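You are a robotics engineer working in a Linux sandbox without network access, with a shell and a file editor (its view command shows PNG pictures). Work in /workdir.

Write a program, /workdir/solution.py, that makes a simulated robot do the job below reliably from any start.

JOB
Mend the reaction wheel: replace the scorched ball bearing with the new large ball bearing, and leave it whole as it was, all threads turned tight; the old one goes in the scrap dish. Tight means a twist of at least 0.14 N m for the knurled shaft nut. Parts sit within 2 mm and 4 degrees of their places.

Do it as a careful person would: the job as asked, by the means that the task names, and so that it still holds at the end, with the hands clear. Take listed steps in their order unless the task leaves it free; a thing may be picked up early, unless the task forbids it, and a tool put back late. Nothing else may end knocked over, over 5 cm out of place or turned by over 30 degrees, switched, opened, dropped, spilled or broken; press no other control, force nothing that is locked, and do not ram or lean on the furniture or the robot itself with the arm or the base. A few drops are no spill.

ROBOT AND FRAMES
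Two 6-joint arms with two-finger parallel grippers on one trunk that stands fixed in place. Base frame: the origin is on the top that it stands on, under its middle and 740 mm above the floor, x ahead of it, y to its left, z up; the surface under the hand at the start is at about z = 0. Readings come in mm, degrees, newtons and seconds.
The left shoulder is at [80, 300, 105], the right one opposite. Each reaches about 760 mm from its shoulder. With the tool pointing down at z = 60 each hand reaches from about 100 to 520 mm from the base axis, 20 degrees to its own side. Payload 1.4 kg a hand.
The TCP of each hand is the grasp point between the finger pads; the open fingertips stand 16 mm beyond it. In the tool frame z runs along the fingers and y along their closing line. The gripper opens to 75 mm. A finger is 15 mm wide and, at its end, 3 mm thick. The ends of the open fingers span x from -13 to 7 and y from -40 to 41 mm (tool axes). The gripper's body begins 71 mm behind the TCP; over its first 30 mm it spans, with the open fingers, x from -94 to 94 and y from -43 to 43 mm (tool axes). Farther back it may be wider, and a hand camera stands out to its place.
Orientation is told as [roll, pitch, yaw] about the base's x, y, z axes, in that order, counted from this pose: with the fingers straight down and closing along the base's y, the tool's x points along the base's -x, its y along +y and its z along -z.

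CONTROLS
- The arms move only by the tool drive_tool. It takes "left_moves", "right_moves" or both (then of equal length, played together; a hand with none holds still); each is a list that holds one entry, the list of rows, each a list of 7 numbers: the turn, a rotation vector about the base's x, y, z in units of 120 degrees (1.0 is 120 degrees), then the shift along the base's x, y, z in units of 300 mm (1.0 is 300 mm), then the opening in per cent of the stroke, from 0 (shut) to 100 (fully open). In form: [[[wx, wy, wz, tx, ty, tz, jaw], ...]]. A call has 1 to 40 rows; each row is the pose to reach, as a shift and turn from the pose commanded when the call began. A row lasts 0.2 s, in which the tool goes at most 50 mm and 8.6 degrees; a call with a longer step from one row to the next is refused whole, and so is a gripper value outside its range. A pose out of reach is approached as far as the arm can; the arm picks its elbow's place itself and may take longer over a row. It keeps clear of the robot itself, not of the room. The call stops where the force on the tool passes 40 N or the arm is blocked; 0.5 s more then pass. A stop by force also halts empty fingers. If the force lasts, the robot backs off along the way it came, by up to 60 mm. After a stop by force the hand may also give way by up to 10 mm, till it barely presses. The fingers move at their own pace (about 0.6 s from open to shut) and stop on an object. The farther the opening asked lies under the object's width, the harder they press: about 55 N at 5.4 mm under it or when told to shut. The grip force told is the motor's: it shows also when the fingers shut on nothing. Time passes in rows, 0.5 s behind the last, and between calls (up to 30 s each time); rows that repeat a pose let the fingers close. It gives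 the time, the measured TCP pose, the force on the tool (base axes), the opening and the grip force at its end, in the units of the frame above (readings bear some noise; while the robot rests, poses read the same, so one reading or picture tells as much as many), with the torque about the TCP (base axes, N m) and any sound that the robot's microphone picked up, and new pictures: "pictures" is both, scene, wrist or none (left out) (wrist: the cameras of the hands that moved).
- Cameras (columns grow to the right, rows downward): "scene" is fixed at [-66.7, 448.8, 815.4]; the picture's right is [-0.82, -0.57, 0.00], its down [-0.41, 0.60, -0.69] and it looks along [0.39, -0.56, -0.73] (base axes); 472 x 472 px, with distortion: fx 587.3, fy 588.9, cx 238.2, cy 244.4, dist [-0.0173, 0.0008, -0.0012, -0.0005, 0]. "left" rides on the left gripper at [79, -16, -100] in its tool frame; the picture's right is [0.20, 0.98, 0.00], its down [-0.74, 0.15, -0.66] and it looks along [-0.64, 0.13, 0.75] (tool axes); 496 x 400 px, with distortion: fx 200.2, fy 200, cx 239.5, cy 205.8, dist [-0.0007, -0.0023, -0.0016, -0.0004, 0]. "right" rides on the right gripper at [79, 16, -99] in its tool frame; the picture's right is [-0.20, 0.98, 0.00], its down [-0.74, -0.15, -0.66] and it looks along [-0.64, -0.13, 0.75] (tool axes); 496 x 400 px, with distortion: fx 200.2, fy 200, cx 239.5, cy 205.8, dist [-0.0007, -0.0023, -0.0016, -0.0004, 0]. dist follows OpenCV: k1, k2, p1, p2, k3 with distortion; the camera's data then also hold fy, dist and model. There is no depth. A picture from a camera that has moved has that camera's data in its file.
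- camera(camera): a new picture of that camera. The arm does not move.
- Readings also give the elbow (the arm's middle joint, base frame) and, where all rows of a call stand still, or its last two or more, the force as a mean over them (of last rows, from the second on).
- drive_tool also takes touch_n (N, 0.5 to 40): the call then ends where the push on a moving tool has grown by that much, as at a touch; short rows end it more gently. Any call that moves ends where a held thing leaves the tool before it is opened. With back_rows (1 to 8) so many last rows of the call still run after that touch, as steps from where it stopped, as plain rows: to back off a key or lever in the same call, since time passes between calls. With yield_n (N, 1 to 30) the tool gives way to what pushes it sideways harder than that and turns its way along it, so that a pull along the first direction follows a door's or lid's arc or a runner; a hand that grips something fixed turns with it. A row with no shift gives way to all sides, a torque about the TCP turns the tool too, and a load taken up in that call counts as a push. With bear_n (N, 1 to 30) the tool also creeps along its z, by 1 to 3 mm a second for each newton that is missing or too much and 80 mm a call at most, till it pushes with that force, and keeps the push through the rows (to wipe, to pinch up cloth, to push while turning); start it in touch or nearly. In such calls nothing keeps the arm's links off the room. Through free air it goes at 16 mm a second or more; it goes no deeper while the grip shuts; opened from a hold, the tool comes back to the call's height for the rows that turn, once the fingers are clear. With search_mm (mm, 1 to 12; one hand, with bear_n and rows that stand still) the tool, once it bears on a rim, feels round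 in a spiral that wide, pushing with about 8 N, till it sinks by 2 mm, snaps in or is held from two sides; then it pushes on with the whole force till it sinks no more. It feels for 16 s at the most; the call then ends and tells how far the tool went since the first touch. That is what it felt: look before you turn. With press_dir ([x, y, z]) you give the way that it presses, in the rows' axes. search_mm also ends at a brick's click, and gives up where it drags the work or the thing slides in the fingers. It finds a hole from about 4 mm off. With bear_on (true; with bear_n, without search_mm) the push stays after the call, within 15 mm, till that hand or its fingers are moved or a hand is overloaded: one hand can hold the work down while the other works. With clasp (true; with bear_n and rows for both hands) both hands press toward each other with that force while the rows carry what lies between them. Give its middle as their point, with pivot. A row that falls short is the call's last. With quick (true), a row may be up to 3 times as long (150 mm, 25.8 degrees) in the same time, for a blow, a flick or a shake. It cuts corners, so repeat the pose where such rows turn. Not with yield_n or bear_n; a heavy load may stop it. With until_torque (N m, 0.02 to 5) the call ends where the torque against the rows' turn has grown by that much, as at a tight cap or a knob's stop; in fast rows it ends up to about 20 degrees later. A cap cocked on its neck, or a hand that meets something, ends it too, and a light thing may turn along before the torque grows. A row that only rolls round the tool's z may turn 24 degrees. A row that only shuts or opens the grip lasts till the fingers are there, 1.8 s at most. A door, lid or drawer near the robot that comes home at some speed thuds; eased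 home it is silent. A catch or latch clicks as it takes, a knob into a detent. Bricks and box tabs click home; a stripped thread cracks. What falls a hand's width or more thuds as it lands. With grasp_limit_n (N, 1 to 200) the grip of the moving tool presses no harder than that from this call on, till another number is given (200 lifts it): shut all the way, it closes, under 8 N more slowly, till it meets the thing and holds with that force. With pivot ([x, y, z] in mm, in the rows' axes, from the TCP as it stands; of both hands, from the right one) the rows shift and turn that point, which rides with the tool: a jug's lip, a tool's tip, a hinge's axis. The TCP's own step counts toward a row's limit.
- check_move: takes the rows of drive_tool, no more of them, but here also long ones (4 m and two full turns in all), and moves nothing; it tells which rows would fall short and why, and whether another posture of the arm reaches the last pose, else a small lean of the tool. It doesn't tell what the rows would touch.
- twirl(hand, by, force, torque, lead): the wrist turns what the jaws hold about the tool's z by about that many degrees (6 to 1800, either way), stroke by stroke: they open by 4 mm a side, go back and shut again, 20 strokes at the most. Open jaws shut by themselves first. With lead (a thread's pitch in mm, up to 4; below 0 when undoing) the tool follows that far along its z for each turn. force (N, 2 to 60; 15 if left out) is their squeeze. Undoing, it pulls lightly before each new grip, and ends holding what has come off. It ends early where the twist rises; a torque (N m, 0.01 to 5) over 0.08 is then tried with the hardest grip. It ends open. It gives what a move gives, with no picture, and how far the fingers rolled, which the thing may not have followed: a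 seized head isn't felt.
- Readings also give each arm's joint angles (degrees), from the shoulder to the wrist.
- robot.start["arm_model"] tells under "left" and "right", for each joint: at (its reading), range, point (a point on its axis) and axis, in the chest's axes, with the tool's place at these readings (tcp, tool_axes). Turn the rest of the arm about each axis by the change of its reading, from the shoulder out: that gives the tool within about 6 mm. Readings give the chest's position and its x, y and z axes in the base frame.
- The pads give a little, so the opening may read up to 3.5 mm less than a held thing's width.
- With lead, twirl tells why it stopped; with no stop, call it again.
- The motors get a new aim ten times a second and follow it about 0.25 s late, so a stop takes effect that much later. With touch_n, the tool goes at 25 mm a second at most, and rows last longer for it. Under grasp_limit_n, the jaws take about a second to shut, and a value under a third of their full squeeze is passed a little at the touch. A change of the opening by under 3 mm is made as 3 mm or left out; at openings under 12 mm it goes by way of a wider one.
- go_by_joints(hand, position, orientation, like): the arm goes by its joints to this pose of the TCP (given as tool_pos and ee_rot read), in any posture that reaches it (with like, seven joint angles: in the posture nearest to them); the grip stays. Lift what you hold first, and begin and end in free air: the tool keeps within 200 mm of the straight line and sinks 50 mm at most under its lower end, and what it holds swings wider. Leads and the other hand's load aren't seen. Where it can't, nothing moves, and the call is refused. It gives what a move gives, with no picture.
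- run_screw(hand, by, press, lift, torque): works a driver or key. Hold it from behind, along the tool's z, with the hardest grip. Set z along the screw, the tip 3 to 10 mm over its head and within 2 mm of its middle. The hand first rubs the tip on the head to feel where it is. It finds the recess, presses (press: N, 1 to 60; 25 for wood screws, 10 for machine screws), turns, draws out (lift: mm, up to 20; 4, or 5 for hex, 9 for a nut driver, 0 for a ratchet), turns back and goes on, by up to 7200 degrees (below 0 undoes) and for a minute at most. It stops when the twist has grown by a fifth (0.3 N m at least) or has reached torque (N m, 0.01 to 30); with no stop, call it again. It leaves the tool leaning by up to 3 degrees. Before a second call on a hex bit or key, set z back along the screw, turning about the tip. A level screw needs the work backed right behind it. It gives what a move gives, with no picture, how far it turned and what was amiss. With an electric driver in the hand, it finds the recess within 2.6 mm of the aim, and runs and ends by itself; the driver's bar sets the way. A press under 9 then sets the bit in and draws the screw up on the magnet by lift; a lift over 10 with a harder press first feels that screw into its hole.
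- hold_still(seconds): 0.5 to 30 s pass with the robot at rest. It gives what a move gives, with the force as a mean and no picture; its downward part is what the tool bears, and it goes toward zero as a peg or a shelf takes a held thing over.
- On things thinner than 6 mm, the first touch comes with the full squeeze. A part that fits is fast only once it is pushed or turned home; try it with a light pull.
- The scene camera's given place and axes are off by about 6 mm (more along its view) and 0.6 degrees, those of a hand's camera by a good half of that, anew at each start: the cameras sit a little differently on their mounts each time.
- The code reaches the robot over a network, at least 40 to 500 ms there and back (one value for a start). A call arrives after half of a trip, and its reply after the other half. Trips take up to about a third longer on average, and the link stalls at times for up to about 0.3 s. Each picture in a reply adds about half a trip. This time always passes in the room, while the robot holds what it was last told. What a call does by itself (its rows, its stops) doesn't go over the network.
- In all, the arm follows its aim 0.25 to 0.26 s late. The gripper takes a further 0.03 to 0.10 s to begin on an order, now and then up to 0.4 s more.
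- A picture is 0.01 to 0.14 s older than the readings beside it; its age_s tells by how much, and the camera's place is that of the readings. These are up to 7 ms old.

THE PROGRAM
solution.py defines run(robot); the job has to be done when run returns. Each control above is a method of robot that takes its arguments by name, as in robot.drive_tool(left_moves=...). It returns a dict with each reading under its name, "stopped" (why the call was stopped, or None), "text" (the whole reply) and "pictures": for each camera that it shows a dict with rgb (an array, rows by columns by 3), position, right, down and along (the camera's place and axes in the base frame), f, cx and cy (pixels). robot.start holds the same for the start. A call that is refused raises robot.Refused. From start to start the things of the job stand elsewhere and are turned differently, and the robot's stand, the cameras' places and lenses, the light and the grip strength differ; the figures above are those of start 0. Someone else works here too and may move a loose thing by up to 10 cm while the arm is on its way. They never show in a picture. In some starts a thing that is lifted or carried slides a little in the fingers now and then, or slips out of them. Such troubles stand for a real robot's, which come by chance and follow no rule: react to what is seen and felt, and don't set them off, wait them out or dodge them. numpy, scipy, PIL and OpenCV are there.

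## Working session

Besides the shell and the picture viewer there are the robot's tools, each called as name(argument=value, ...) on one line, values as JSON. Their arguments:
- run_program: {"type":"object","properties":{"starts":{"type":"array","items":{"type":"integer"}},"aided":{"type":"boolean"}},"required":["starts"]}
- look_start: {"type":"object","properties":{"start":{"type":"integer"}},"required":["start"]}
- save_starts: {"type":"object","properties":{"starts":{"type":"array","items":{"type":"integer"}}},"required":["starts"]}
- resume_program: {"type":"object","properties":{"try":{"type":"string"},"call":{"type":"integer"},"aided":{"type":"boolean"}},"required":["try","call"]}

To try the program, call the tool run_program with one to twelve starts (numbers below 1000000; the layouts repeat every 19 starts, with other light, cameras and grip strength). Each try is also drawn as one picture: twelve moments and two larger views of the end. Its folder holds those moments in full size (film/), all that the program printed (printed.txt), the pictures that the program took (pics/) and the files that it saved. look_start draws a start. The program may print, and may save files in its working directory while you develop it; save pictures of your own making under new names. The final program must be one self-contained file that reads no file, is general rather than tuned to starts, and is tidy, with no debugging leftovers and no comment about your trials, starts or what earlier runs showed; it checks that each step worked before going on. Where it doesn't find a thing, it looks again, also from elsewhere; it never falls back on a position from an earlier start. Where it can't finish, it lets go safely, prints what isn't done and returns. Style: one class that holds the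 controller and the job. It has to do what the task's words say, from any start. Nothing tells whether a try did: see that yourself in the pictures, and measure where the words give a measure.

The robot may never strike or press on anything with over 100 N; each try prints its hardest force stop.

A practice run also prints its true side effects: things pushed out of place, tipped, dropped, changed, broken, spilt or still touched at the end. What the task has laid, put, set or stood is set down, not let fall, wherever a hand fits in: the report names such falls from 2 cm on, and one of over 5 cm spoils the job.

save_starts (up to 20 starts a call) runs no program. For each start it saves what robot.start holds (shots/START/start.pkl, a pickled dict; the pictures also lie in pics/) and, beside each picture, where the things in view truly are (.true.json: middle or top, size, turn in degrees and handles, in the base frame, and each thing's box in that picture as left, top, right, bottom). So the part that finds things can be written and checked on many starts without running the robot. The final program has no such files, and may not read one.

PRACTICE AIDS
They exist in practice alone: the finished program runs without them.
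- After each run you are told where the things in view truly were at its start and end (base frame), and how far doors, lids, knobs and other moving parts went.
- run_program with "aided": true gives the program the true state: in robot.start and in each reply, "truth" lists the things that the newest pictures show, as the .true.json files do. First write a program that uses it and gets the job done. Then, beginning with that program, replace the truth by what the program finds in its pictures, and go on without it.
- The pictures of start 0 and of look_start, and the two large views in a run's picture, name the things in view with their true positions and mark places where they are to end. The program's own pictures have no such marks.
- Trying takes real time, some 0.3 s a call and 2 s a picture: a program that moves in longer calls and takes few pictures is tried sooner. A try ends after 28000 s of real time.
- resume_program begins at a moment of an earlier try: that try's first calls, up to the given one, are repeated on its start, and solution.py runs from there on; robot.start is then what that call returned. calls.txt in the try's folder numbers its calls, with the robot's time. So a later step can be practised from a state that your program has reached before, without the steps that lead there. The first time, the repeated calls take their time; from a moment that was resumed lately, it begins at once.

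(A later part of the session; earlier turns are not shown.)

View /tmp/a.png

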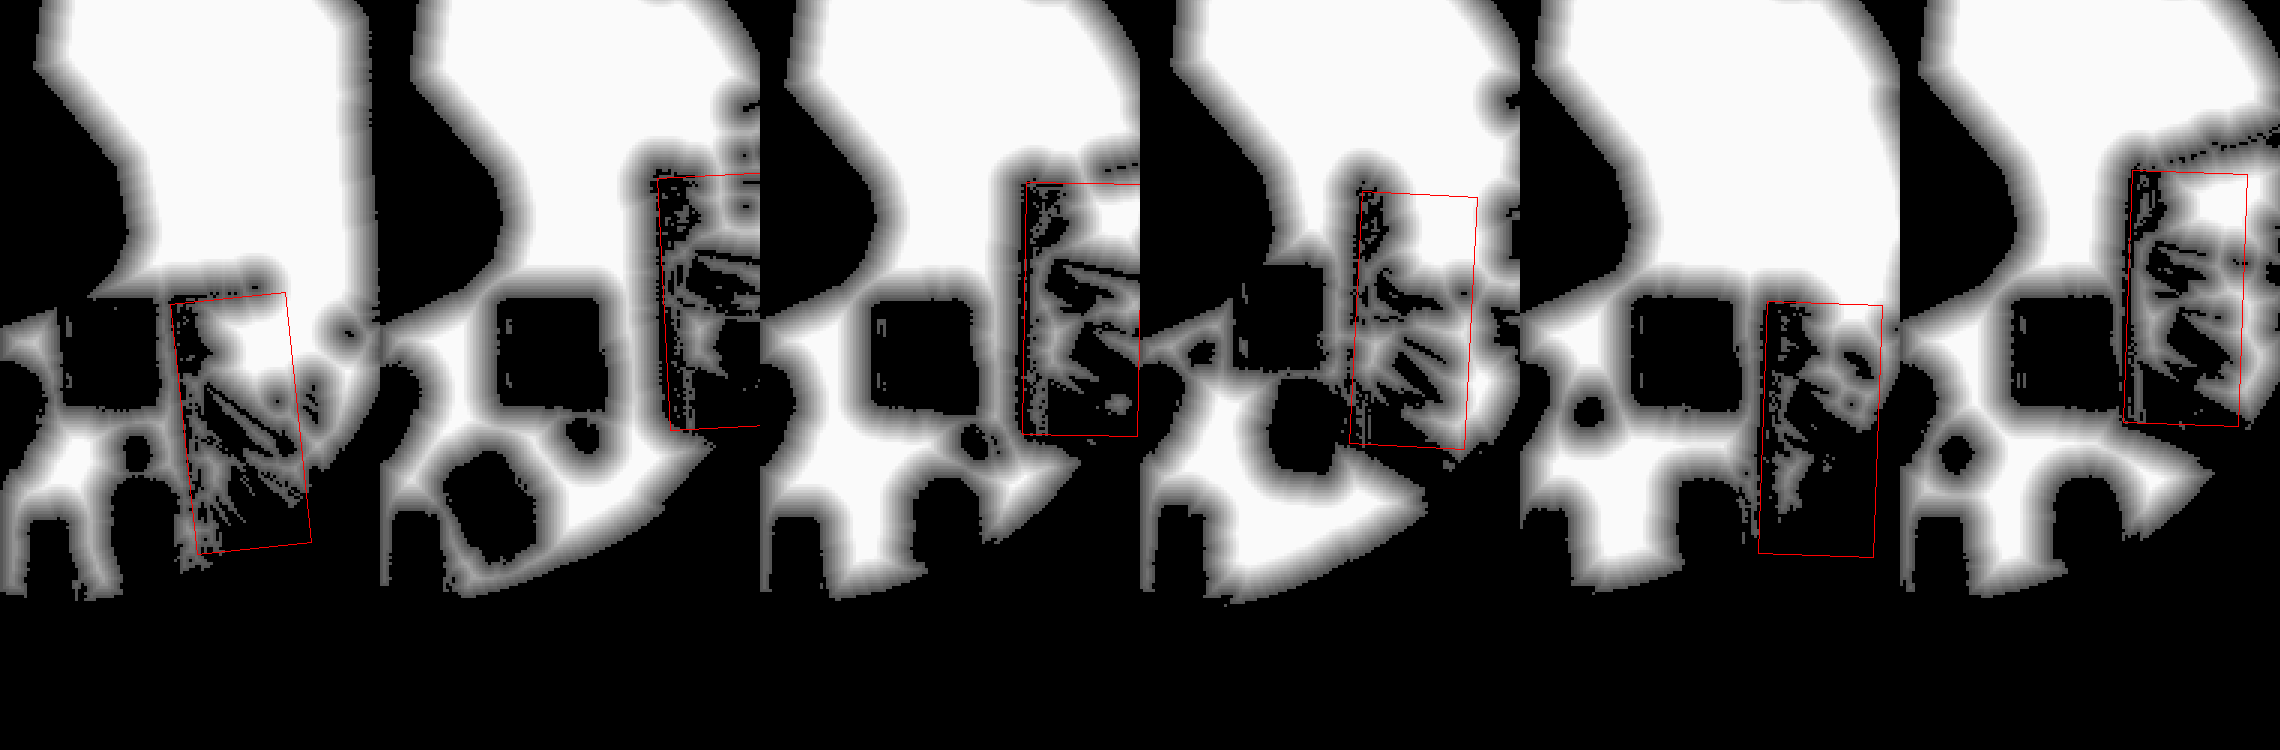

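```bash
cd /workdir/dev; wc -l p*.py; cat p0_head.py p1_arm.py
```

```text
  175 p0_head.py
  208 p1_arm.py
  352 p2_eye.py
  130 p3_hand.py
  216 p4_job.py
  234 p5_back.py
   68 p9_main.py
   14 plot.py
 1397 total
"""Mend the reaction wheel: swap its scorched ball bearing for the new one.

Lengths are in mm, angles in degrees, forces in N. A pose is a 4 x 4 matrix in the base frame, and
a twist is a shift and a rotation vector about the pose's own origin, both along the base's axes.
"""
from functools import partial
from types import SimpleNamespace

import cv2
import numpy as np
from scipy import ndimage
from scipy.spatial.transform import Rotation

UP = np.array([0.0, 0.0, 1.0])
DOWN = np.diag([-1.0, 1.0, -1.0])

# Joints: spring rate in N mm per degree, the lag that friction causes, the gears' play each way.
STIFFNESS = np.array([1400.0, 1400.0, 1400.0, 175.0, 175.0, 87.0])
FRICTION = np.array([0.45, 0.7, 0.6, 0.3, 0.5, 0.65])
BACKLASH = np.array([0.15, 0, 0, 0, 0.1, 0.15])
SLACK = 1.5  # how much of the margin to its limits a joint may use once a move is planned

# Hand, in tool axes. A finger's y counts outward from its pad.
FINGER_EDGE = np.array([[-32.9, 0, -20], [-6.06, 0, 16], [7, 0, 16], [7, 2.72, 16],
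                        [7, 7.5, -11.2], [7, 23.7, -50]])
FINGER_SECTIONS = [(16, -6.1, 2.8), (-11.2, -26.4, 7.5), (-60, -63, 28)]  # z, least x, thickness
BODY = [(-94, 5), (-45, 45), (-190, -66)]
CAMERA_BODY = [(55, 105), (-38, 38), (-135, -76)]
PAD_MIDDLE = np.array([-1.0, 0.0, 10.0])

# Weights on linear red, green and blue that bring a colour out.
LIGHT = np.array([1, 1, 1], np.float32) / 3
WARM = np.array([1, 0, -1], np.float32)
BLUE = -WARM
NOT_RED = np.array([-0.4, 0.7, 0.7], np.float32)


def warm_hue(low, high, least):
    """A test for colours between red (0) and yellow (1) that are at least that strong."""
    return lambda r, g, b: ((r - b > least) & (r > 1.8 * b)
                            & (g - b > low * (r - b)) & (g - b < high * (r - b)))


def is_blue(r, g, b):
    return (b - r > 0.04) & (b > 1.7 * r)


def is_grey(r, g, b):
    return (np.abs(r - b) < 0.2 * g) & (g > 0.05) & (g < 0.42)


def is_dark_spot(r, g, b):
    return 2.5 * g < cv2.morphologyEx(g.copy(), cv2.MORPH_CLOSE, np.ones((21, 21), np.uint8))


# profile: (height, radius) from the foot up; top: the whole height; seat: the foot's height in the
# wheel; gates: heights over the seat at which it is centred on its way down; snug: the height under
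# which the wheel holds it; width: the diameter that is gripped; toe: the fingertips' height over
# the foot in a grip.
# rings: (height, radius, side) of round edges, side being 1 where the channel rises outward by at
# least step; slope: how steeply the face falls away at them.
PARTS = {
    'cover': SimpleNamespace(
        profile=[(0, 56.5), (34, 56.5), (68, 30), (86, 15)], top=86, seat=18, gates=(68, 12), snug=8,
        width=30, toe=70.5, weight=2.0, colour=is_blue, channel=BLUE, step=0.012, slope=1.4,
        rings=[(68.8, 30.1, 1), (34.7, 56.5, -1)]),
    'nut': SimpleNamespace(
        profile=[(0, 14), (14, 14)], top=14, seat=65, gates=(13.5,), snug=7,
        width=28, toe=2.5, weight=0.5, colour=is_grey, channel=LIGHT, step=0.02, slope=0,
        rings=[(14, 4.4, 1), (14, 14, 1)]),
    'small bearing': SimpleNamespace(
        profile=[(0, 14), (10, 14)], top=10, seat=54, gates=(26, 14), snug=10,
        width=28, toe=3, weight=0.3, colour=is_blue, channel=BLUE, step=0.02, slope=0,
        rings=[(10.3, 8.6, 1), (10.3, 11.2, -1)]),
    'flywheel': SimpleNamespace(
        profile=[(0, 47), (14.5, 47), (37, 14)], top=37, seat=27, gates=(53,), snug=38,
        width=43, toe=14, weight=3.7, colour=warm_hue(0.35, 0.7, 0.05), channel=WARM, step=0.03,
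        slope=0, rings=[(14.5, 38, 1), (14.5, 46.95, -1)]),
    'old bearing': SimpleNamespace(
        profile=[(0, 16), (10, 16)], top=10, seat=26, gates=(), snug=38,
        width=32, toe=1, weight=0.4, colour=warm_hue(0.15, 0.45, 0.015), channel=WARM, step=0.004,
        slope=0, rings=[(10.5, 8.9, -1), (10.5, 13, 1)]),
    'new bearing': SimpleNamespace(
        profile=[(0, 16), (10, 16)], top=10, seat=26, gates=(54, 41), snug=38,
        width=32, toe=1, weight=0.4, colour=warm_hue(0.09, 0.35, 0.25), channel=WARM, step=0.06,
        slope=0, rings=[(10.7, 8.9, 1), (10.7, 12.9, -1)]),
}
DISH = SimpleNamespace(spans=[(-55, 55), (-40, 40), (0, 22)], top=22, floor=4,
                       colour=warm_hue(-0.15, 0.08, 0.07))
PLATE = np.array([[75.0, -80], [75, 80], [-75, 80], [-75, -80]])
LABEL = np.array([[-61.5, -60], [-72.3, -60], [-72.3, 60], [-61.5, 60]])
PLATE_TOP = 8.0
TRAY = [(8, 57), (24, 57), (36, 16), (76, 5)]
SHAFT_TIP = 75.0
PITCH = 1.25
ATTEMPTS = 7  # tries at each step
HOME = 2.0  # a part that is seen lower than this over its seat is home
TIGHT = 0.25  # N m at which a stroke ends; 0.14 is asked for
STROKE = 110.0  # the hand rolls this far each way to turn the nut
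# Places to look from: the hand's distance from its column, height and outward lean.
HIGH_STAND = (205, 200, 12)
SEARCH_STANDS = [(190, 135, -8), (260, 160, 6), (360, 160, 14), (450, 150, 22)]
LEAFLET_GAP = 150.0  # the leaflet stands behind the wheel; looking ends this far beyond the shaft
WIDE_REACHES = (12, 8, 5, 3, 2, 1.5)  # pixels searched for edges while the arm's errors are unknown


def turn(vector):
    return cv2.Rodrigues(np.radians(np.asarray(vector, float)))[0]


def pose(position, rotation=np.eye(3)):
    result = np.eye(4)
    result[:3, :3], result[:3, 3] = rotation, position
    return result


def carry(frame, points):
    return np.asarray(points, float) @ frame[:3, :3].T + frame[:3, 3]


def nudge(frame, twist):
    return pose(frame[:3, 3] + twist[:3], turn(twist[3:]) @ frame[:3, :3])


def gap(goal, frame):
    """The twist that takes frame to goal."""
    spin = Rotation.from_matrix(goal[:3, :3] @ frame[:3, :3].T).as_rotvec(degrees=True)
    return np.r_[goal[:3, 3] - frame[:3, 3], spin]


def unit(vectors):
    return vectors / (np.linalg.norm(vectors, axis=-1, keepdims=True) + 1e-12)


def circle(height, radius, count=64):
    angles = np.arange(count) * 2 * np.pi / count
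    return np.c_[radius * np.cos(angles), radius * np.sin(angles), np.full(count, float(height))]


def solid(profile):
    return np.vstack([circle(height, radius) for height, radius in profile])


def box(spans):
    return np.array(np.meshgrid(*spans), float).reshape(3, -1).T


def ring(height, radius, side):
    """Points round a level edge, each with the edge's direction."""
    points = circle(height, radius, int(20 + radius))
    return np.c_[points, side * unit(np.cross(UP, points))]


def silhouette(points, eye):
    """Points along the outline of a convex body as the eye sees it, each with its direction."""
    ahead = unit(points.mean(axis=0) - eye)
    right = unit(np.cross(ahead, [0.3, 0.2, 1.0]))
    local = (points - eye) @ np.c_[right, np.cross(ahead, right), ahead]
    flat = (local[:, :2] / local[:, 2:]).astype(np.float32)
    hull, edges = points[cv2.convexHull(flat, clockwise=True, returnPoints=False)[:, 0]], []
    for start, end in zip(hull, np.roll(hull, -1, axis=0)):
        count = int(np.linalg.norm(end - start) / 4) + 1
        shares = (np.arange(count)[:, None] + 0.5) / count
        edges.append(np.c_[start + shares * (end - start),
                           np.tile(unit(end - start), (count, 1))])
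    return np.vstack(edges)


def stroke(start, end, count):
    """Points along a straight edge, each with the edge's direction."""
    start, end = np.asarray(start, float), np.asarray(end, float)
    points = start + np.linspace(0.1, 0.9, count)[:, None] * (end - start)
    return np.c_[points, np.tile(unit(end - start), (count, 1))]


class WheelMender:
    """One arm does the job. Its camera tells where the hand and the parts truly are."""

    def __init__(self, robot):
        self.robot = robot
        self.now = dict(robot.start)
        self.model = robot.start['arm_model']
        self.held = None
        self.blocked = False
        self.places = {}  # poses of the things on the table
        self.lost_at = {}  # where missing things were last
        self.snags = []  # places where something unseen was in the way
        self.stack = dict.fromkeys(['old bearing', 'flywheel', 'small bearing', 'nut', 'cover'], 0.0)
        self.aims = {hand: self.read_pose(hand) for hand in ('left', 'right')}
        self.learn_arm('left')

    # ---------------------------------------------------------------- the arm's model

    def learn_arm(self, hand):
        self.hand, model = hand, self.model[hand]
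        chest = pose(self.now['chest position'], np.transpose(self.now['chest axes']))
        self.moving = np.linalg.norm(model['axis'], axis=1) > 0.5
        self.home = np.array(model['at'])[self.moving]
        self.limits = np.array(model['range'])[self.moving] + [2.5, -2.5]
        self.points = carry(chest, model['point'])[self.moving]
        self.axes = unit(np.array(model['axis'])[self.moving] @ chest[:3, :3].T)
        tool_axes = Rotation.from_matrix(np.transpose(model['tool_axes'])).as_matrix()
        self.tool_home = chest @ pose(model['tcp'], tool_axes)
        self.column = self.points[0, :2]
        self.inward = -np.sign(self.column[1])
        self.jaw = self.now[self.hand + '_width']
        self.bias, self.lag = np.zeros(6), FRICTION.copy()
        self.force = np.zeros(3)
        # Unknowns: joint zeros, the hand's twist on its flange, a local rest, the jig's x, y, yaw.
        self.error = np.zeros(21)
        self.doubt = np.diag(np.square([1, 1, 1, 2.5, 2.5, 2.5] + [0.7] * 3 + [0.4] * 3
                                       + [1] * 3 + [0.3] * 3 + [40, 40, 10]))
        self.mount = None
        self.q = np.array(self.now[self.hand + '_joint angles'])[self.moving]
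        self.read_joints()
        self.q_seen = self.q

    def read_pose(self, hand):
        spin = Rotation.from_euler('xyz', self.now[hand + '_ee_rot'], degrees=True).as_matrix()
        return pose(self.now[hand + '_tool_pos'], spin @ DOWN)

    def read_joints(self):
        """The links' angles: the motors' (from the tool's finer reading) less the gears' play."""
        rough = np.array(self.now[self.hand + '_joint angles'])[self.moving]
        motors = self.solve(self.read_pose(self.hand), rough, self.chain)[0]
        self.q = np.clip(self.q, motors - BACKLASH, motors + BACKLASH)
        self.width = self.now[self.hand + '_width']

    def chain(self, q):
        """The tool's pose as the motors tell it, and its twist per degree of each joint."""
        frame, points, axes = np.eye(4), [], []
        for axis, point, angle in zip(self.axes, self.points, q - self.home):
            points.append(carry(frame, point))
            axes.append(frame[:3, :3] @ axis)
            spin = turn(axis * angle)
            frame = frame @ pose(point - spin @ point, spin)
        tool = frame @ self.tool_home
        return tool, np.c_[np.radians(np.cross(axes, tool[:3, 3] - points)), axes].T

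    def true_chain(self, q):
        tool, jacobian = self.chain(q + self.error[:6])
        mount = self.error[6:12].reshape(2, 3) @ tool[:3, :3].T
        return nudge(tool, mount.ravel() + self.error[12:18]), jacobian

    @property
    def aim(self):
        return self.aims[self.hand]

    @property
    def tool(self):
        return self.true_chain(self.q)[0]

    @property
    def jig(self):
        return pose([*self.error[18:20], 0], turn(UP * self.error[20]))

    def solve(self, goal, q, chain=None, slack=0.0):
        """Joint angles for a pose, and whether the arm can take them."""
        weight = np.array([1, 1, 1, 3.5, 3.5, 3.5])
        for _ in range(30):
            tool, jacobian = (chain or self.true_chain)(q)
            miss = gap(goal, tool) * weight
            if np.abs(miss).max() < 0.01:
                return q, bool(np.all(np.abs(q - np.clip(q, *self.limits.T)) <= slack))
            slope = jacobian * weight[:, None]
            step = np.linalg.solve(slope.T @ slope + 0.003 * np.eye(6), slope.T @ miss)
            q = q + step * min(1, 25 / np.abs(step).max())
        return q, False

    def bearing_of(self, point):
        """The direction of a point as seen from the arm's column."""
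        return np.degrees(np.arctan2(point[1] - self.column[1], point[0] - self.column[0]))

    def around(self, direction, distance, height):
        return np.r_[self.column, height] + turn(UP * direction)[:, 0] * distance

    def joints_for(self, goal, slack=0.0):
        """Joint angles for a pose with the elbow up, or None if it is out of reach."""
        direction = self.bearing_of(goal[:3, 3])
        heading = turn(-UP * direction) @ goal[:3, 1]
        seed = np.array([self.home[0] + direction * self.axes[0, 2], 20, 95, 65, 90, 0])
        seed[5] = np.degrees(np.arctan2(-heading[0], heading[1]))
        q, good = self.solve(goal, seed, slack=slack)
        return q if good else None

    # ---------------------------------------------------------------- moving

    def call(self, control, **arguments):
        try:
            reply = getattr(self.robot, control)(**arguments)
        except self.robot.Refused as error:
            raise RuntimeError('a call was refused: %s' % error) from error
        self.now.update({'pictures': {}, 'stopped': None, **reply})
        self.read_joints()
        return reply

    def drive(self, aims, **options):
        """Send commanded poses as rows; tell whether they ran out before a stop on torque."""
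        while aims:
            batch, aims = aims[:40], aims[40:]
            twists = [gap(aim, self.aim) for aim in batch]
            rows = [[*(t[3:] / 120), *(t[:3] / 300), min(self.jaw / 0.75, 100.0)] for t in twists]
            extra = dict(options, pictures='none') if aims else options
            reply = self.call('drive_tool', **{self.hand + '_moves': [np.array(rows).tolist()]},
                              **extra)
            trouble = reply['stopped'] or next((key for key in reply if 'out of reach' in key), None)
            self.aims[self.hand] = self.read_pose(self.hand) if trouble else batch[-1]
            self.blocked = bool(reply['stopped'])
            if self.held and trouble:
                self.call('hold_still', seconds=0.5)
            if self.held and self.width < PARTS[self.held.name].width - 6:
                name = self.held.name
                self.lost_at[name], self.held = self.load_foot(), None
                raise RuntimeError('the %s slipped out of the fingers' % name)
            if trouble and 'until_torque' not in options:
                raise RuntimeError('a move was cut short: %s' % trouble)
            if trouble:
                return False
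        return True

    def between(self, start, end, share):
        """Joint angles part way along a path that swings evenly round the arm's column."""
        q = start + share * (end - start)
        ends = [self.true_chain(angles)[0][:3, 3] for angles in (start, end)]
        polar = np.array([[self.bearing_of(p), np.linalg.norm(p[:2] - self.column), p[2]]
                          for p in ends])
        goal = pose(self.around(*(polar[0] + share * (polar[1] - polar[0]))),
                    self.true_chain(q)[0][:3, :3])
        exact, good = self.solve(goal, q, slack=SLACK)
        return exact if good else q

    def go(self, *goals, jaw=None, push=0.0, speed=200.0, spin=35.0, free=True, **options):
        """Take the hand through true poses, bearing what it holds and pushing upward by push.

        The command leads each joint by its friction and by what its spring gives under the load.
        After a move through free air, what is still missing corrects that lead.
        """
        path, lifts = [self.q], [self.force]
        force = UP * (push + (PARTS[self.held.name].weight if self.held else 0))
        for goal in goals:
            start, end = path[-1], self.solve(goal, path[-1], slack=SLACK)
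            end = end[0] if end[1] else self.joints_for(goal, SLACK)
            if end is None:
                raise RuntimeError('a place is out of reach')
            twist = gap(goal, self.true_chain(start)[0])
            swing = max(np.linalg.norm(twist[3:]), abs(end[5] - start[5]))
            seconds = 1.6 * max(np.linalg.norm(twist[:3]) / speed, swing / spin,
                                np.linalg.norm(force - lifts[-1]) / 30)
            count = max(int(np.ceil(seconds / 0.2)), 1)
            shares = (1 - np.cos(np.pi * np.arange(1, count + 1) / count)) / 2
            path += [self.between(start, end, share) for share in shares]
            lifts += [lifts[-1] + share * (force - lifts[-1]) for share in shares]

        def give(q, lift):
            return np.degrees(self.chain(q)[1][:3].T @ lift) / STIFFNESS

        lead = self.solve(self.aim, self.q, self.chain)[0] - self.q - give(self.q, self.force)
        side = np.clip((lead - self.bias) / self.lag, -1, 1)
        aims = []
        if jaw is not None and jaw != self.jaw:
            self.jaw, aims = jaw, [self.aim]
        for before, q, lift in zip(path, path[1:], lifts[1:]):
            side = np.clip(side + (q - before) / 0.05, -1, 1)
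            angles = q + self.bias + side * self.lag + give(q, lift)
            aim = self.chain(np.clip(angles, *(self.limits + [-2, 2]).T))[0]
            last = aims[-1] if aims else self.aim
            twist = gap(aim, last)
            longest = 3 if options.get('quick') else 1
            count = int(max(np.linalg.norm(twist[:3]) / 48, np.linalg.norm(twist[3:]) / 8.3)
                        / longest) + 1
            aims += [nudge(last, twist * k / count) for k in range(1, count + 1)]
        self.force, self.q = force, path[max(len(path) - 4, 0)]
        done = self.drive(aims, **options)
        if done and free:
            miss = np.clip(path[-1] - self.q, -0.6, 0.6) * (np.abs(side) > 0.99)
            self.bias += 0.45 * miss
            self.lag = np.clip(self.lag + 0.25 * side * miss, FRICTION / 2, FRICTION * 2)
        return done

    def set_jaw(self, width, **options):
        self.jaw = width
        return self.drive([self.aim], **options)
```

```bash
cd /workdir/dev; cat p2_eye.py
```

```text
    # ---------------------------------------------------------------- seeing

    def snap(self):
        """The newest picture of the hand's camera, in linear light with the table as white."""
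        if self.hand not in self.now['pictures']:
            self.call('camera', camera=self.hand)
        picture = self.now['pictures'].pop(self.hand)
        if self.mount is None:
            axes = np.transpose([picture['right'], picture['down'], picture['along']])
            self.mount = np.linalg.inv(self.read_pose(self.hand)) @ pose(
                picture['position'], Rotation.from_matrix(axes).as_matrix())
        image = (picture['rgb'].astype(np.float32) / 255) ** 2.2
        pixels = image[::4, ::4].reshape(-1, 3)
        light = pixels @ LIGHT
        white = np.median(pixels[light >= np.percentile(light, 75)], axis=0)
        return SimpleNamespace(
            image=image / white, q=self.q, width=self.width, held=self.held,
            matrix=np.array([[picture['f'], 0, picture['cx']],
                             [0, picture.get('fy', picture['f']), picture['cy']], [0, 0, 1]]),
            dist=np.array(picture.get('dist', np.zeros(5)), float))

    def orient(self, view):
        """Place a view's camera by the arm's model as it stands, and mask the hand in it."""
        view.tool = self.true_chain(view.q)[0]
        view.camera = view.tool @ self.mount
        view.eye = view.camera[:3, 3]
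        view.blind = self.shade(view, [carry(view.tool, c) for c in self.hand_pieces(view.width)])
        return view

    @staticmethod
    def hand_pieces(width):
        """Corners of convex pieces that make up the hand, in tool axes."""
        pieces = [box(BODY)]
        for side in (1, -1):
            sections = [box([(x, 7), (side * width / 2, side * (width / 2 + thick)), (z,)])
                        for z, x, thick in FINGER_SECTIONS]
            pieces += [np.vstack(pair) for pair in zip(sections, sections[1:])]
        return pieces

    @staticmethod
    def project(view, points):
        local = (np.asarray(points, float) - view.eye) @ view.camera[:3, :3]
        x, y = np.moveaxis(local[..., :2] / np.maximum(local[..., 2:], 1.0), -1, 0)
        k1, k2, p1, p2, k3 = view.dist
        r = np.minimum(x * x + y * y, 3.5)
        gain = 1 + r * (k1 + r * (k2 + r * k3))
        bent = np.stack([x * gain + 2 * p1 * x * y + p2 * (r + 2 * x * x),
                         y * gain + p1 * (r + 2 * y * y) + 2 * p2 * x * y], -1)
        return bent * np.diag(view.matrix)[:2] + view.matrix[:2, 2]

    @staticmethod
    def ground(view, pixels, height):
        """Where the rays through pixels meet a level plane; far away for those that rise."""
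        flat = cv2.undistortPoints(np.reshape(pixels, (-1, 1, 2)).astype(float), view.matrix,
                                   view.dist)[:, 0]
        rays = np.c_[flat, np.ones(len(flat))] @ view.camera[:3, :3].T
        return view.eye + rays * (height - view.eye[2]) / np.minimum(rays[:, 2:], -1e-3)

    def shade(self, view, pieces, margin=2):
        """A mask of what convex pieces cover in a view."""
        mask = np.zeros(view.image.shape[:2], np.uint8)
        for piece in pieces:
            corners = np.clip(self.project(view, piece), -3e4, 3e4).round().astype(np.int32)
            cv2.fillConvexPoly(mask, cv2.convexHull(corners), 1)
        return cv2.dilate(mask, np.ones((2 * margin + 1,) * 2, np.uint8))

    @staticmethod
    def sample(image, pixels, border=0.0, mode=cv2.INTER_LINEAR):
        grid = pixels.astype(np.float32).reshape(-1, pixels.shape[-2], 2)
        values = cv2.remap(image, grid, None, mode, borderValue=(border,) * 4)
        return values.reshape(pixels.shape[:-1] + image.shape[2:])

    def hides(self, mask, pixels):
        inner = np.pad(mask[4:-4, 4:-4], 4, constant_values=1)
        return self.sample(inner, pixels, 1, cv2.INTER_NEAREST) > 0

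    def trace(self, view, frame, outline):
        """An outline's points in the base frame and in the picture, with its normals there."""
        edges = outline(carry(np.linalg.inv(frame), view.eye))
        points = carry(frame, edges[:, :3])
        pixels = self.project(view, points)
        along = unit(self.project(view, carry(frame, edges[:, :3] + 0.2 * edges[:, 3:])) - pixels)
        return points, pixels, along[:, ::-1] * [-1, 1]

    def scan(self, view, frame, outline, plane, blind, shifts):
        """The one of these shifts that lays an outline on the strongest rising edges."""
        points, _, normals = self.trace(view, frame, outline)
        pixels = self.project(view, points + shifts[:, None])
        smooth = np.sqrt(np.maximum(cv2.GaussianBlur(plane, (0, 0), 0.8), 0) + 0.01)
        rise = self.sample(smooth, pixels + 1.5 * normals) - self.sample(smooth,
                                                                         pixels - 1.5 * normals)
        scores = (np.clip(rise, -0.1, 0.25) * ~self.hides(blind, pixels)).mean(axis=1)
        return nudge(frame, np.r_[shifts[scores.argmax()], 0, 0, 0]), scores.max()

    def fit(self, view, frame, doubt, outline, plane, blind, is_edge, reaches=(4, 2.5, 1.5, 1.5)):
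        """Move a pose till its outline lies on the picture's edges; doubt is its covariance."""
        twist, prior = np.zeros(6), np.linalg.inv(doubt)
        for reach in reaches:
            start = nudge(frame, twist)
            points, pixels, normals = self.trace(view, start, outline)
            steps = np.arange(-reach - 3, reach + 3.01, 0.5)
            across = pixels[:, None] + steps[:, None] * normals[:, None]
            along = (normals[:, ::-1] * [0.7, -0.7])[:, None]
            values = sum(self.sample(plane, across + k * along, mode=cv2.INTER_CUBIC)
                         for k in (-1, 0, 1)) / 3
            slope = ndimage.gaussian_filter1d(values, 1.5, axis=1, order=1)
            rows, peak = np.arange(len(points)), slope[:, 6:-6].argmax(axis=1) + 6
            a, b, c = (slope[rows, peak + k] for k in (-1, 0, 1))
            offset = steps[peak] + 0.25 * (a - c) / np.minimum(a - 2 * b + c, -1e-9)
            shown = ~self.hides(blind, pixels)
            good = shown & (b >= a) & (b >= c) & is_edge(values[rows, peak - 4],
                                                         values[rows, peak + 4])
            pull = np.stack([((self.project(view, points + 0.05 * axis) - pixels) * normals).sum(1)
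                             for axis in np.eye(3)], -1) / 0.05
            jacobian = np.c_[pull, np.radians(np.cross(points - start[:3, 3], pull))][good]
            offset, change = offset[good], np.zeros(6)
            for loose in (4, 2, 1, 1, 1):
                miss = offset - jacobian @ change
                weight = 1 / (0.3 ** 2 * (1 + (miss / (0.2 * reach * loose)) ** 2))
                known = jacobian.T @ (jacobian * weight[:, None]) + prior
                change = np.linalg.solve(known, jacobian.T @ (weight * offset) - prior @ twist)
            twist = twist + change
        count = int((np.abs(offset - jacobian @ change) < 0.5).sum())
        return SimpleNamespace(pose=nudge(frame, twist), doubt=np.linalg.inv(known), count=count,
                               share=count / max(shown.sum(), 1))

    def fit_fingers(self, view):
        """Find the camera's true place on the hand from the fingers' outlines."""
        edges = []
        for side in (1, -1):
            corners = (FINGER_EDGE + [0, view.width / 2, 0]) * [1, side, 1]
            corners[-1] = corners[-2] + 0.65 * (corners[-1] - corners[-2])
            for start, end, count in zip(corners, corners[1:], (12, 3, 2, 8, 8)):
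                edges.append(stroke(start, end, count) * [1, 1, 1, -side, -side, -side])
        edges = np.vstack(edges)
        self.orient(view)
        plane, blind = view.image @ LIGHT, np.zeros_like(view.blind)
        shifts = box([np.arange(-14, 14.1)] * 2 + [(-6, 0, 6)]) @ view.camera[:3, :3].T
        rough = self.scan(view, view.tool, lambda eye: edges, plane, blind, shifts)[0]
        found = self.fit(view, rough, np.diag([25.0] * 3 + [1e-4] * 3), lambda eye: edges, plane,
                         blind, lambda low, high: (low < 0.35 * high) & (high > 0.2))
        return carry(np.linalg.inv(view.tool), found.pose[:3, 3]), found.count

    @staticmethod
    def jig_outline(eye):
        edges = []
        for start, end in zip(PLATE, np.roll(PLATE, -1, axis=0)):
            faces_eye = (start + end) @ (eye[:2] - start) > 0
            height = 0 if faces_eye else PLATE_TOP
            edges += [stroke([*a, height], [*b, height], 20) for a, b in
                      ((start, start + 0.55 * (end - start)), (start + 0.45 * (end - start), end))]
        for start, end, count in zip(LABEL, np.roll(LABEL, -1, axis=0), (3, 30, 3, 30)):
            edges.append(stroke([*start, PLATE_TOP + 0.2], [*end, PLATE_TOP + 0.2], count))
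        return np.vstack(edges)

    @staticmethod
    def part_outline(name, eye):
        part, edges = PARTS[name], []
        for points in (ring(*edge) for edge in part.rings):
            normals = UP + part.slope * unit(points[:, :3] * [1, 1, 0])
            edges.append(points[((eye - points[:, :3]) * normals).sum(axis=1) > 0])
        if name == 'cover':
            foot = ring(*part.profile[0], -1)
            edges.append(foot[((eye - foot[:, :3]) * unit(foot[:, :3])).sum(axis=1) > 35])
        return np.vstack(edges)

    def on_shaft(self, name, height=None):
        """A part's pose in the wheel: at a height over its seat, or where it is known to be."""
        return self.jig @ pose(UP * (PARTS[name].seat + (self.stack[name] if height is None
                                                          else height)))

    def behind_load(self, view):
        """A mask of what the hand and its load hide."""
        if not view.held:
            return view.blind
        load = carry(view.tool @ view.held.pose, solid(PARTS[view.held.name].profile))
        return view.blind | self.shade(view, [load], 3)

    def fit_jig(self, view, reaches=(6, 3, 2, 1.5)):
        """Fit the jig's plate and label; also give the fit's slope along the unknowns."""
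        self.orient(view)
        pieces = [carry(self.jig, solid(TRAY))]
        pieces += [carry(self.on_shaft(name), solid(PARTS[name].profile)) for name in self.stack]
        lever = np.eye(6)
        lever[:3, 3:] = np.radians(np.cross(np.eye(3), self.jig[:3, 3] - view.tool[:3, 3])).T
        hand = np.c_[self.true_chain(view.q)[1], np.kron(np.eye(2), view.tool[:3, :3]), np.eye(6)]
        slope = np.c_[-lever @ hand, np.eye(6)[:, [0, 1, 5]]]
        found = self.fit(view, self.jig, slope @ self.doubt @ slope.T, self.jig_outline,
                         view.image @ LIGHT, self.behind_load(view) | self.shade(view, pieces, 3),
                         lambda low, high: (low < 0.12 * high) & (high > 0.2), reaches)
        return found, slope

    def register(self, view, reaches=(6, 3, 2, 1.5)):
        """Correct the arm's model by the jig in a view; tell whether the jig was seen."""
        keep = np.ones(21)
        keep[12:18] = np.exp(-np.abs(view.q - self.q_seen).max() / 40)
        drift = (1 - keep[12] ** 2) * np.square([1] * 3 + [0.3] * 3)
        self.error *= keep
        self.doubt *= np.outer(keep, keep)
        self.doubt[12:18, 12:18] += np.diag(drift + np.square([0.3] * 3 + [0.1] * 3))
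        self.q_seen = view.q
        found, slope = self.fit_jig(view, reaches)
        view.registered = found.count >= 30 and found.share > 0.45
        if view.registered:
            before = slope @ self.doubt @ slope.T
            gain = self.doubt @ slope.T @ np.linalg.inv(before)
            seen = np.linalg.inv(view.tool) @ found.pose
            for _ in range(3):
                self.error += gain @ gap(self.true_chain(view.q)[0] @ seen, self.jig)
            self.doubt += gain @ (found.doubt - before) @ gain.T
            self.orient(view)
        return view.registered

    def look(self):
        view = self.snap()
        self.register(view)
        return view

    def fit_part(self, view, name, frame, spread, span=0):
        """Fit a part near a pose; spread: its doubt sideways, in height and in tilt."""
        part = PARTS[name]
        plane = view.image @ part.channel

        def outline(eye):
            return self.part_outline(name, eye)

        if span:
            steps = np.arange(-span, span + 0.1, max(0.8, span / 25))
            frame = self.scan(view, frame, outline, plane, view.blind, box([steps, steps, [0]]))[0]
        side, height, tilt = spread
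        found = self.fit(view, frame, np.diag(np.square([side, side, height, tilt, tilt, 0.01])),
                         outline, plane, view.blind, lambda low, high: high - low > part.step)
        found.good = found.count >= 14 and found.share > 0.35
        return found

    def nut_hole(self, view, frame):
        """The middle of the dark hole in the nut's top, taken to be at that pose's height."""
        edges, plane = ring(*PARTS['nut'].rings[0]), view.image @ LIGHT
        steps = np.arange(-4, 4.1, 0.5)
        frame = self.scan(view, frame, lambda eye: edges, plane, view.blind,
                          box([steps, steps, [0]]))[0]
        found = self.fit(view, frame, np.diag(np.square([2, 2] + [0.01] * 4)), lambda eye: edges,
                         plane, view.blind, lambda low, high: low < 0.7 * high, (2, 1.5))
        return carry(found.pose, UP * PARTS['nut'].top) if found.count >= 12 else None

    def nut_height(self, view, guess):
        """The nut's height over its seat, or None if it is not seen on the shaft's axis."""
        hole = self.nut_hole(view, self.on_shaft('nut', guess))
        if hole is None:
            return None
        ray, aside = hole - view.eye, (hole - self.jig[:3, 3])[:2]
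        back = aside @ ray[:2] / (ray[:2] @ ray[:2])
        return guess - back * ray[2] if np.linalg.norm(aside - back * ray[:2]) < 0.9 else None

    def shaft_height(self, view, name):
        """How far over its seat a view shows a part on the shaft, or None if it isn't there."""
        if name == 'nut':
            heights = [self.nut_height(view, guess) for guess in (2, 6)]
            return next((height for height in heights if height is not None), None)
        shifts = box([[0], [0], np.arange(-2, SHAFT_TIP - PARTS[name].seat, 0.8)])
        frame = self.scan(view, self.on_shaft(name, 0), lambda eye: self.part_outline(name, eye),
                          view.image @ PARTS[name].channel, view.blind, shifts)[0]
        found = self.fit_part(view, name, frame, (0.3, 2, 1.5))
        if not found.good or np.linalg.norm(found.pose[:2, 3] - self.jig[:2, 3]) > 4:
            return None
        rim = carry(found.pose, circle(*PARTS[name].profile[0]))[:, 2]
        return max(rim.mean(), rim.max() - 1.5) - PARTS[name].seat

    def blobs(self, view, colour, height):
        """The outlines of all patches of a colour, as points on a level plane."""
        mask = colour(*np.moveaxis(cv2.GaussianBlur(view.image, (0, 0), 0.6), -1, 0))
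        mask = cv2.morphologyEx((mask & (view.blind == 0)).astype(np.uint8), cv2.MORPH_CLOSE,
                                np.ones((3, 3), np.uint8))
        for contour in cv2.findContours(mask, cv2.RETR_EXTERNAL, cv2.CHAIN_APPROX_NONE)[0]:
            if len(contour) >= 10:
                points = self.ground(view, contour, height)[:, :2]
                if np.linalg.norm(points - self.column, axis=1).max() < 780:
                    yield points.astype(np.float32)

    def sightings(self, view, name):
        """Fits of a part that lies in a view, begun at its last place and at likely patches."""
        (_, inner, _), (height, outer, _) = PARTS[name].rings
        starts = [self.places[name]] if name in self.places else []
        for colour in [PARTS[name].colour] + [is_dark_spot] * (name == 'nut'):
            for points in self.blobs(view, colour, height):
                middle, size = cv2.minEnclosingCircle(points)
                if (0.7 * inner < size < 1.9 * outer
                        and np.linalg.norm(middle - self.jig[:2, 3]) > TRAY[0][1]):
                    starts.append(pose([*middle, PLATE_TOP * self.on_jig(middle, 0)]))
        fits = [self.fit_part(view, name, start, (4, 2.5, 0.3), 7 + outer / 2) for start in starts
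                if 30 < (start[:3, 3] - view.eye) @ view.camera[:3, 2]
                and np.linalg.norm(start[:3, 3] - view.eye) < 480]
        return [found for found in fits
                if found.count >= 22 and found.share > (0.66 if name == 'nut' else 0.42)]

    def on_jig(self, point, margin):
        local = carry(np.linalg.inv(self.jig), [*point[:2], 0])[:2]
        return bool(np.all(np.abs(local) < PLATE.max(axis=0) + margin))

    def see_dish(self, view):
        """The scrap dish's pose as fitted in a view, or None."""
        def outline(eye):
            return silhouette(box(DISH.spans), eye)

        plane, blind, fits = view.image @ NOT_RED, self.behind_load(view), []
        steps = np.arange(-24, 24.1, 3)
        for points in self.blobs(view, DISH.colour, DISH.top / 2):
            middle, sides, _ = cv2.minAreaRect(points)
            if 50 < max(sides) < 220:
                rough = max((self.scan(view, pose([*middle, 0], turn(UP * yaw)), outline, plane,
                                       blind, box([steps, steps, [0]]))
                             for yaw in range(0, 180, 8)), key=lambda pair: pair[1])[0]
                fits.append(self.fit(view, rough, np.diag(np.square([6, 6, 2.5, 0.3, 0.3, 6])),
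                                     outline, plane, blind, lambda low, high: low < 0.6 * high,
                                     WIDE_REACHES))
        return max((found for found in fits if found.count >= 30 and found.share > 0.35),
                   key=lambda found: found.count, default=None)

    def find_jig(self, view):
        """Look for the jig under each blue patch of the cover's size, at any turn."""
        self.orient(view)
        cover, best = PARTS['cover'], (45, None)
        plane = view.image @ LIGHT
        steps = np.arange(-24, 24.1, 3)
        for points in self.blobs(view, is_blue, cover.seat + cover.rings[-1][0]):
            middle, size = cv2.minEnclosingCircle(points)
            if not 40 < size < 95:
                continue
            tries = [self.scan(view, pose([*middle, 0], turn(UP * yaw)), self.jig_outline, plane,
                               view.blind, box([steps, steps, [0]])) for yaw in range(-180, 180, 5)]
            for frame, _ in sorted(tries, key=lambda pair: -pair[1])[:6]:
                self.error[18:] = [*frame[:2, 3], gap(frame, np.eye(4))[5]]
                count = self.fit_jig(view, WIDE_REACHES)[0].count
                if count > best[0]:
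                    best = (count, self.error[18:].copy())
        return best

    def clear_table(self, views):
        """A grid of table points, and how far each is from all that isn't plain, bare table."""
        grid = box([np.arange(0, 700, 5), np.arange(-750, 750, 5), [0]])
        clear = np.zeros(len(grid), bool)
        for view in views:
            light = np.log(cv2.GaussianBlur(view.image @ LIGHT, (0, 0), 1) + 0.01)
            rough = cv2.morphologyEx(light, cv2.MORPH_GRADIENT, np.ones((3, 3), np.uint8))
            tint = np.ptp(cv2.blur(view.image, (3, 3)), axis=2)
            taken = (light < np.log(0.4)) | (rough > 0.1) | (tint > 0.16) | (view.blind > 0)
            pixels = self.project(view, grid).reshape(300, -1, 2)
            clear |= (~self.hides(taken.astype(np.uint8), pixels).ravel()
                      & (np.linalg.norm(grid - view.eye, axis=1) < 600))
        room = ndimage.distance_transform_edt(np.pad(clear.reshape(300, -1), 1))[1:-1, 1:-1]
        return grid, 5 * room.ravel()
```

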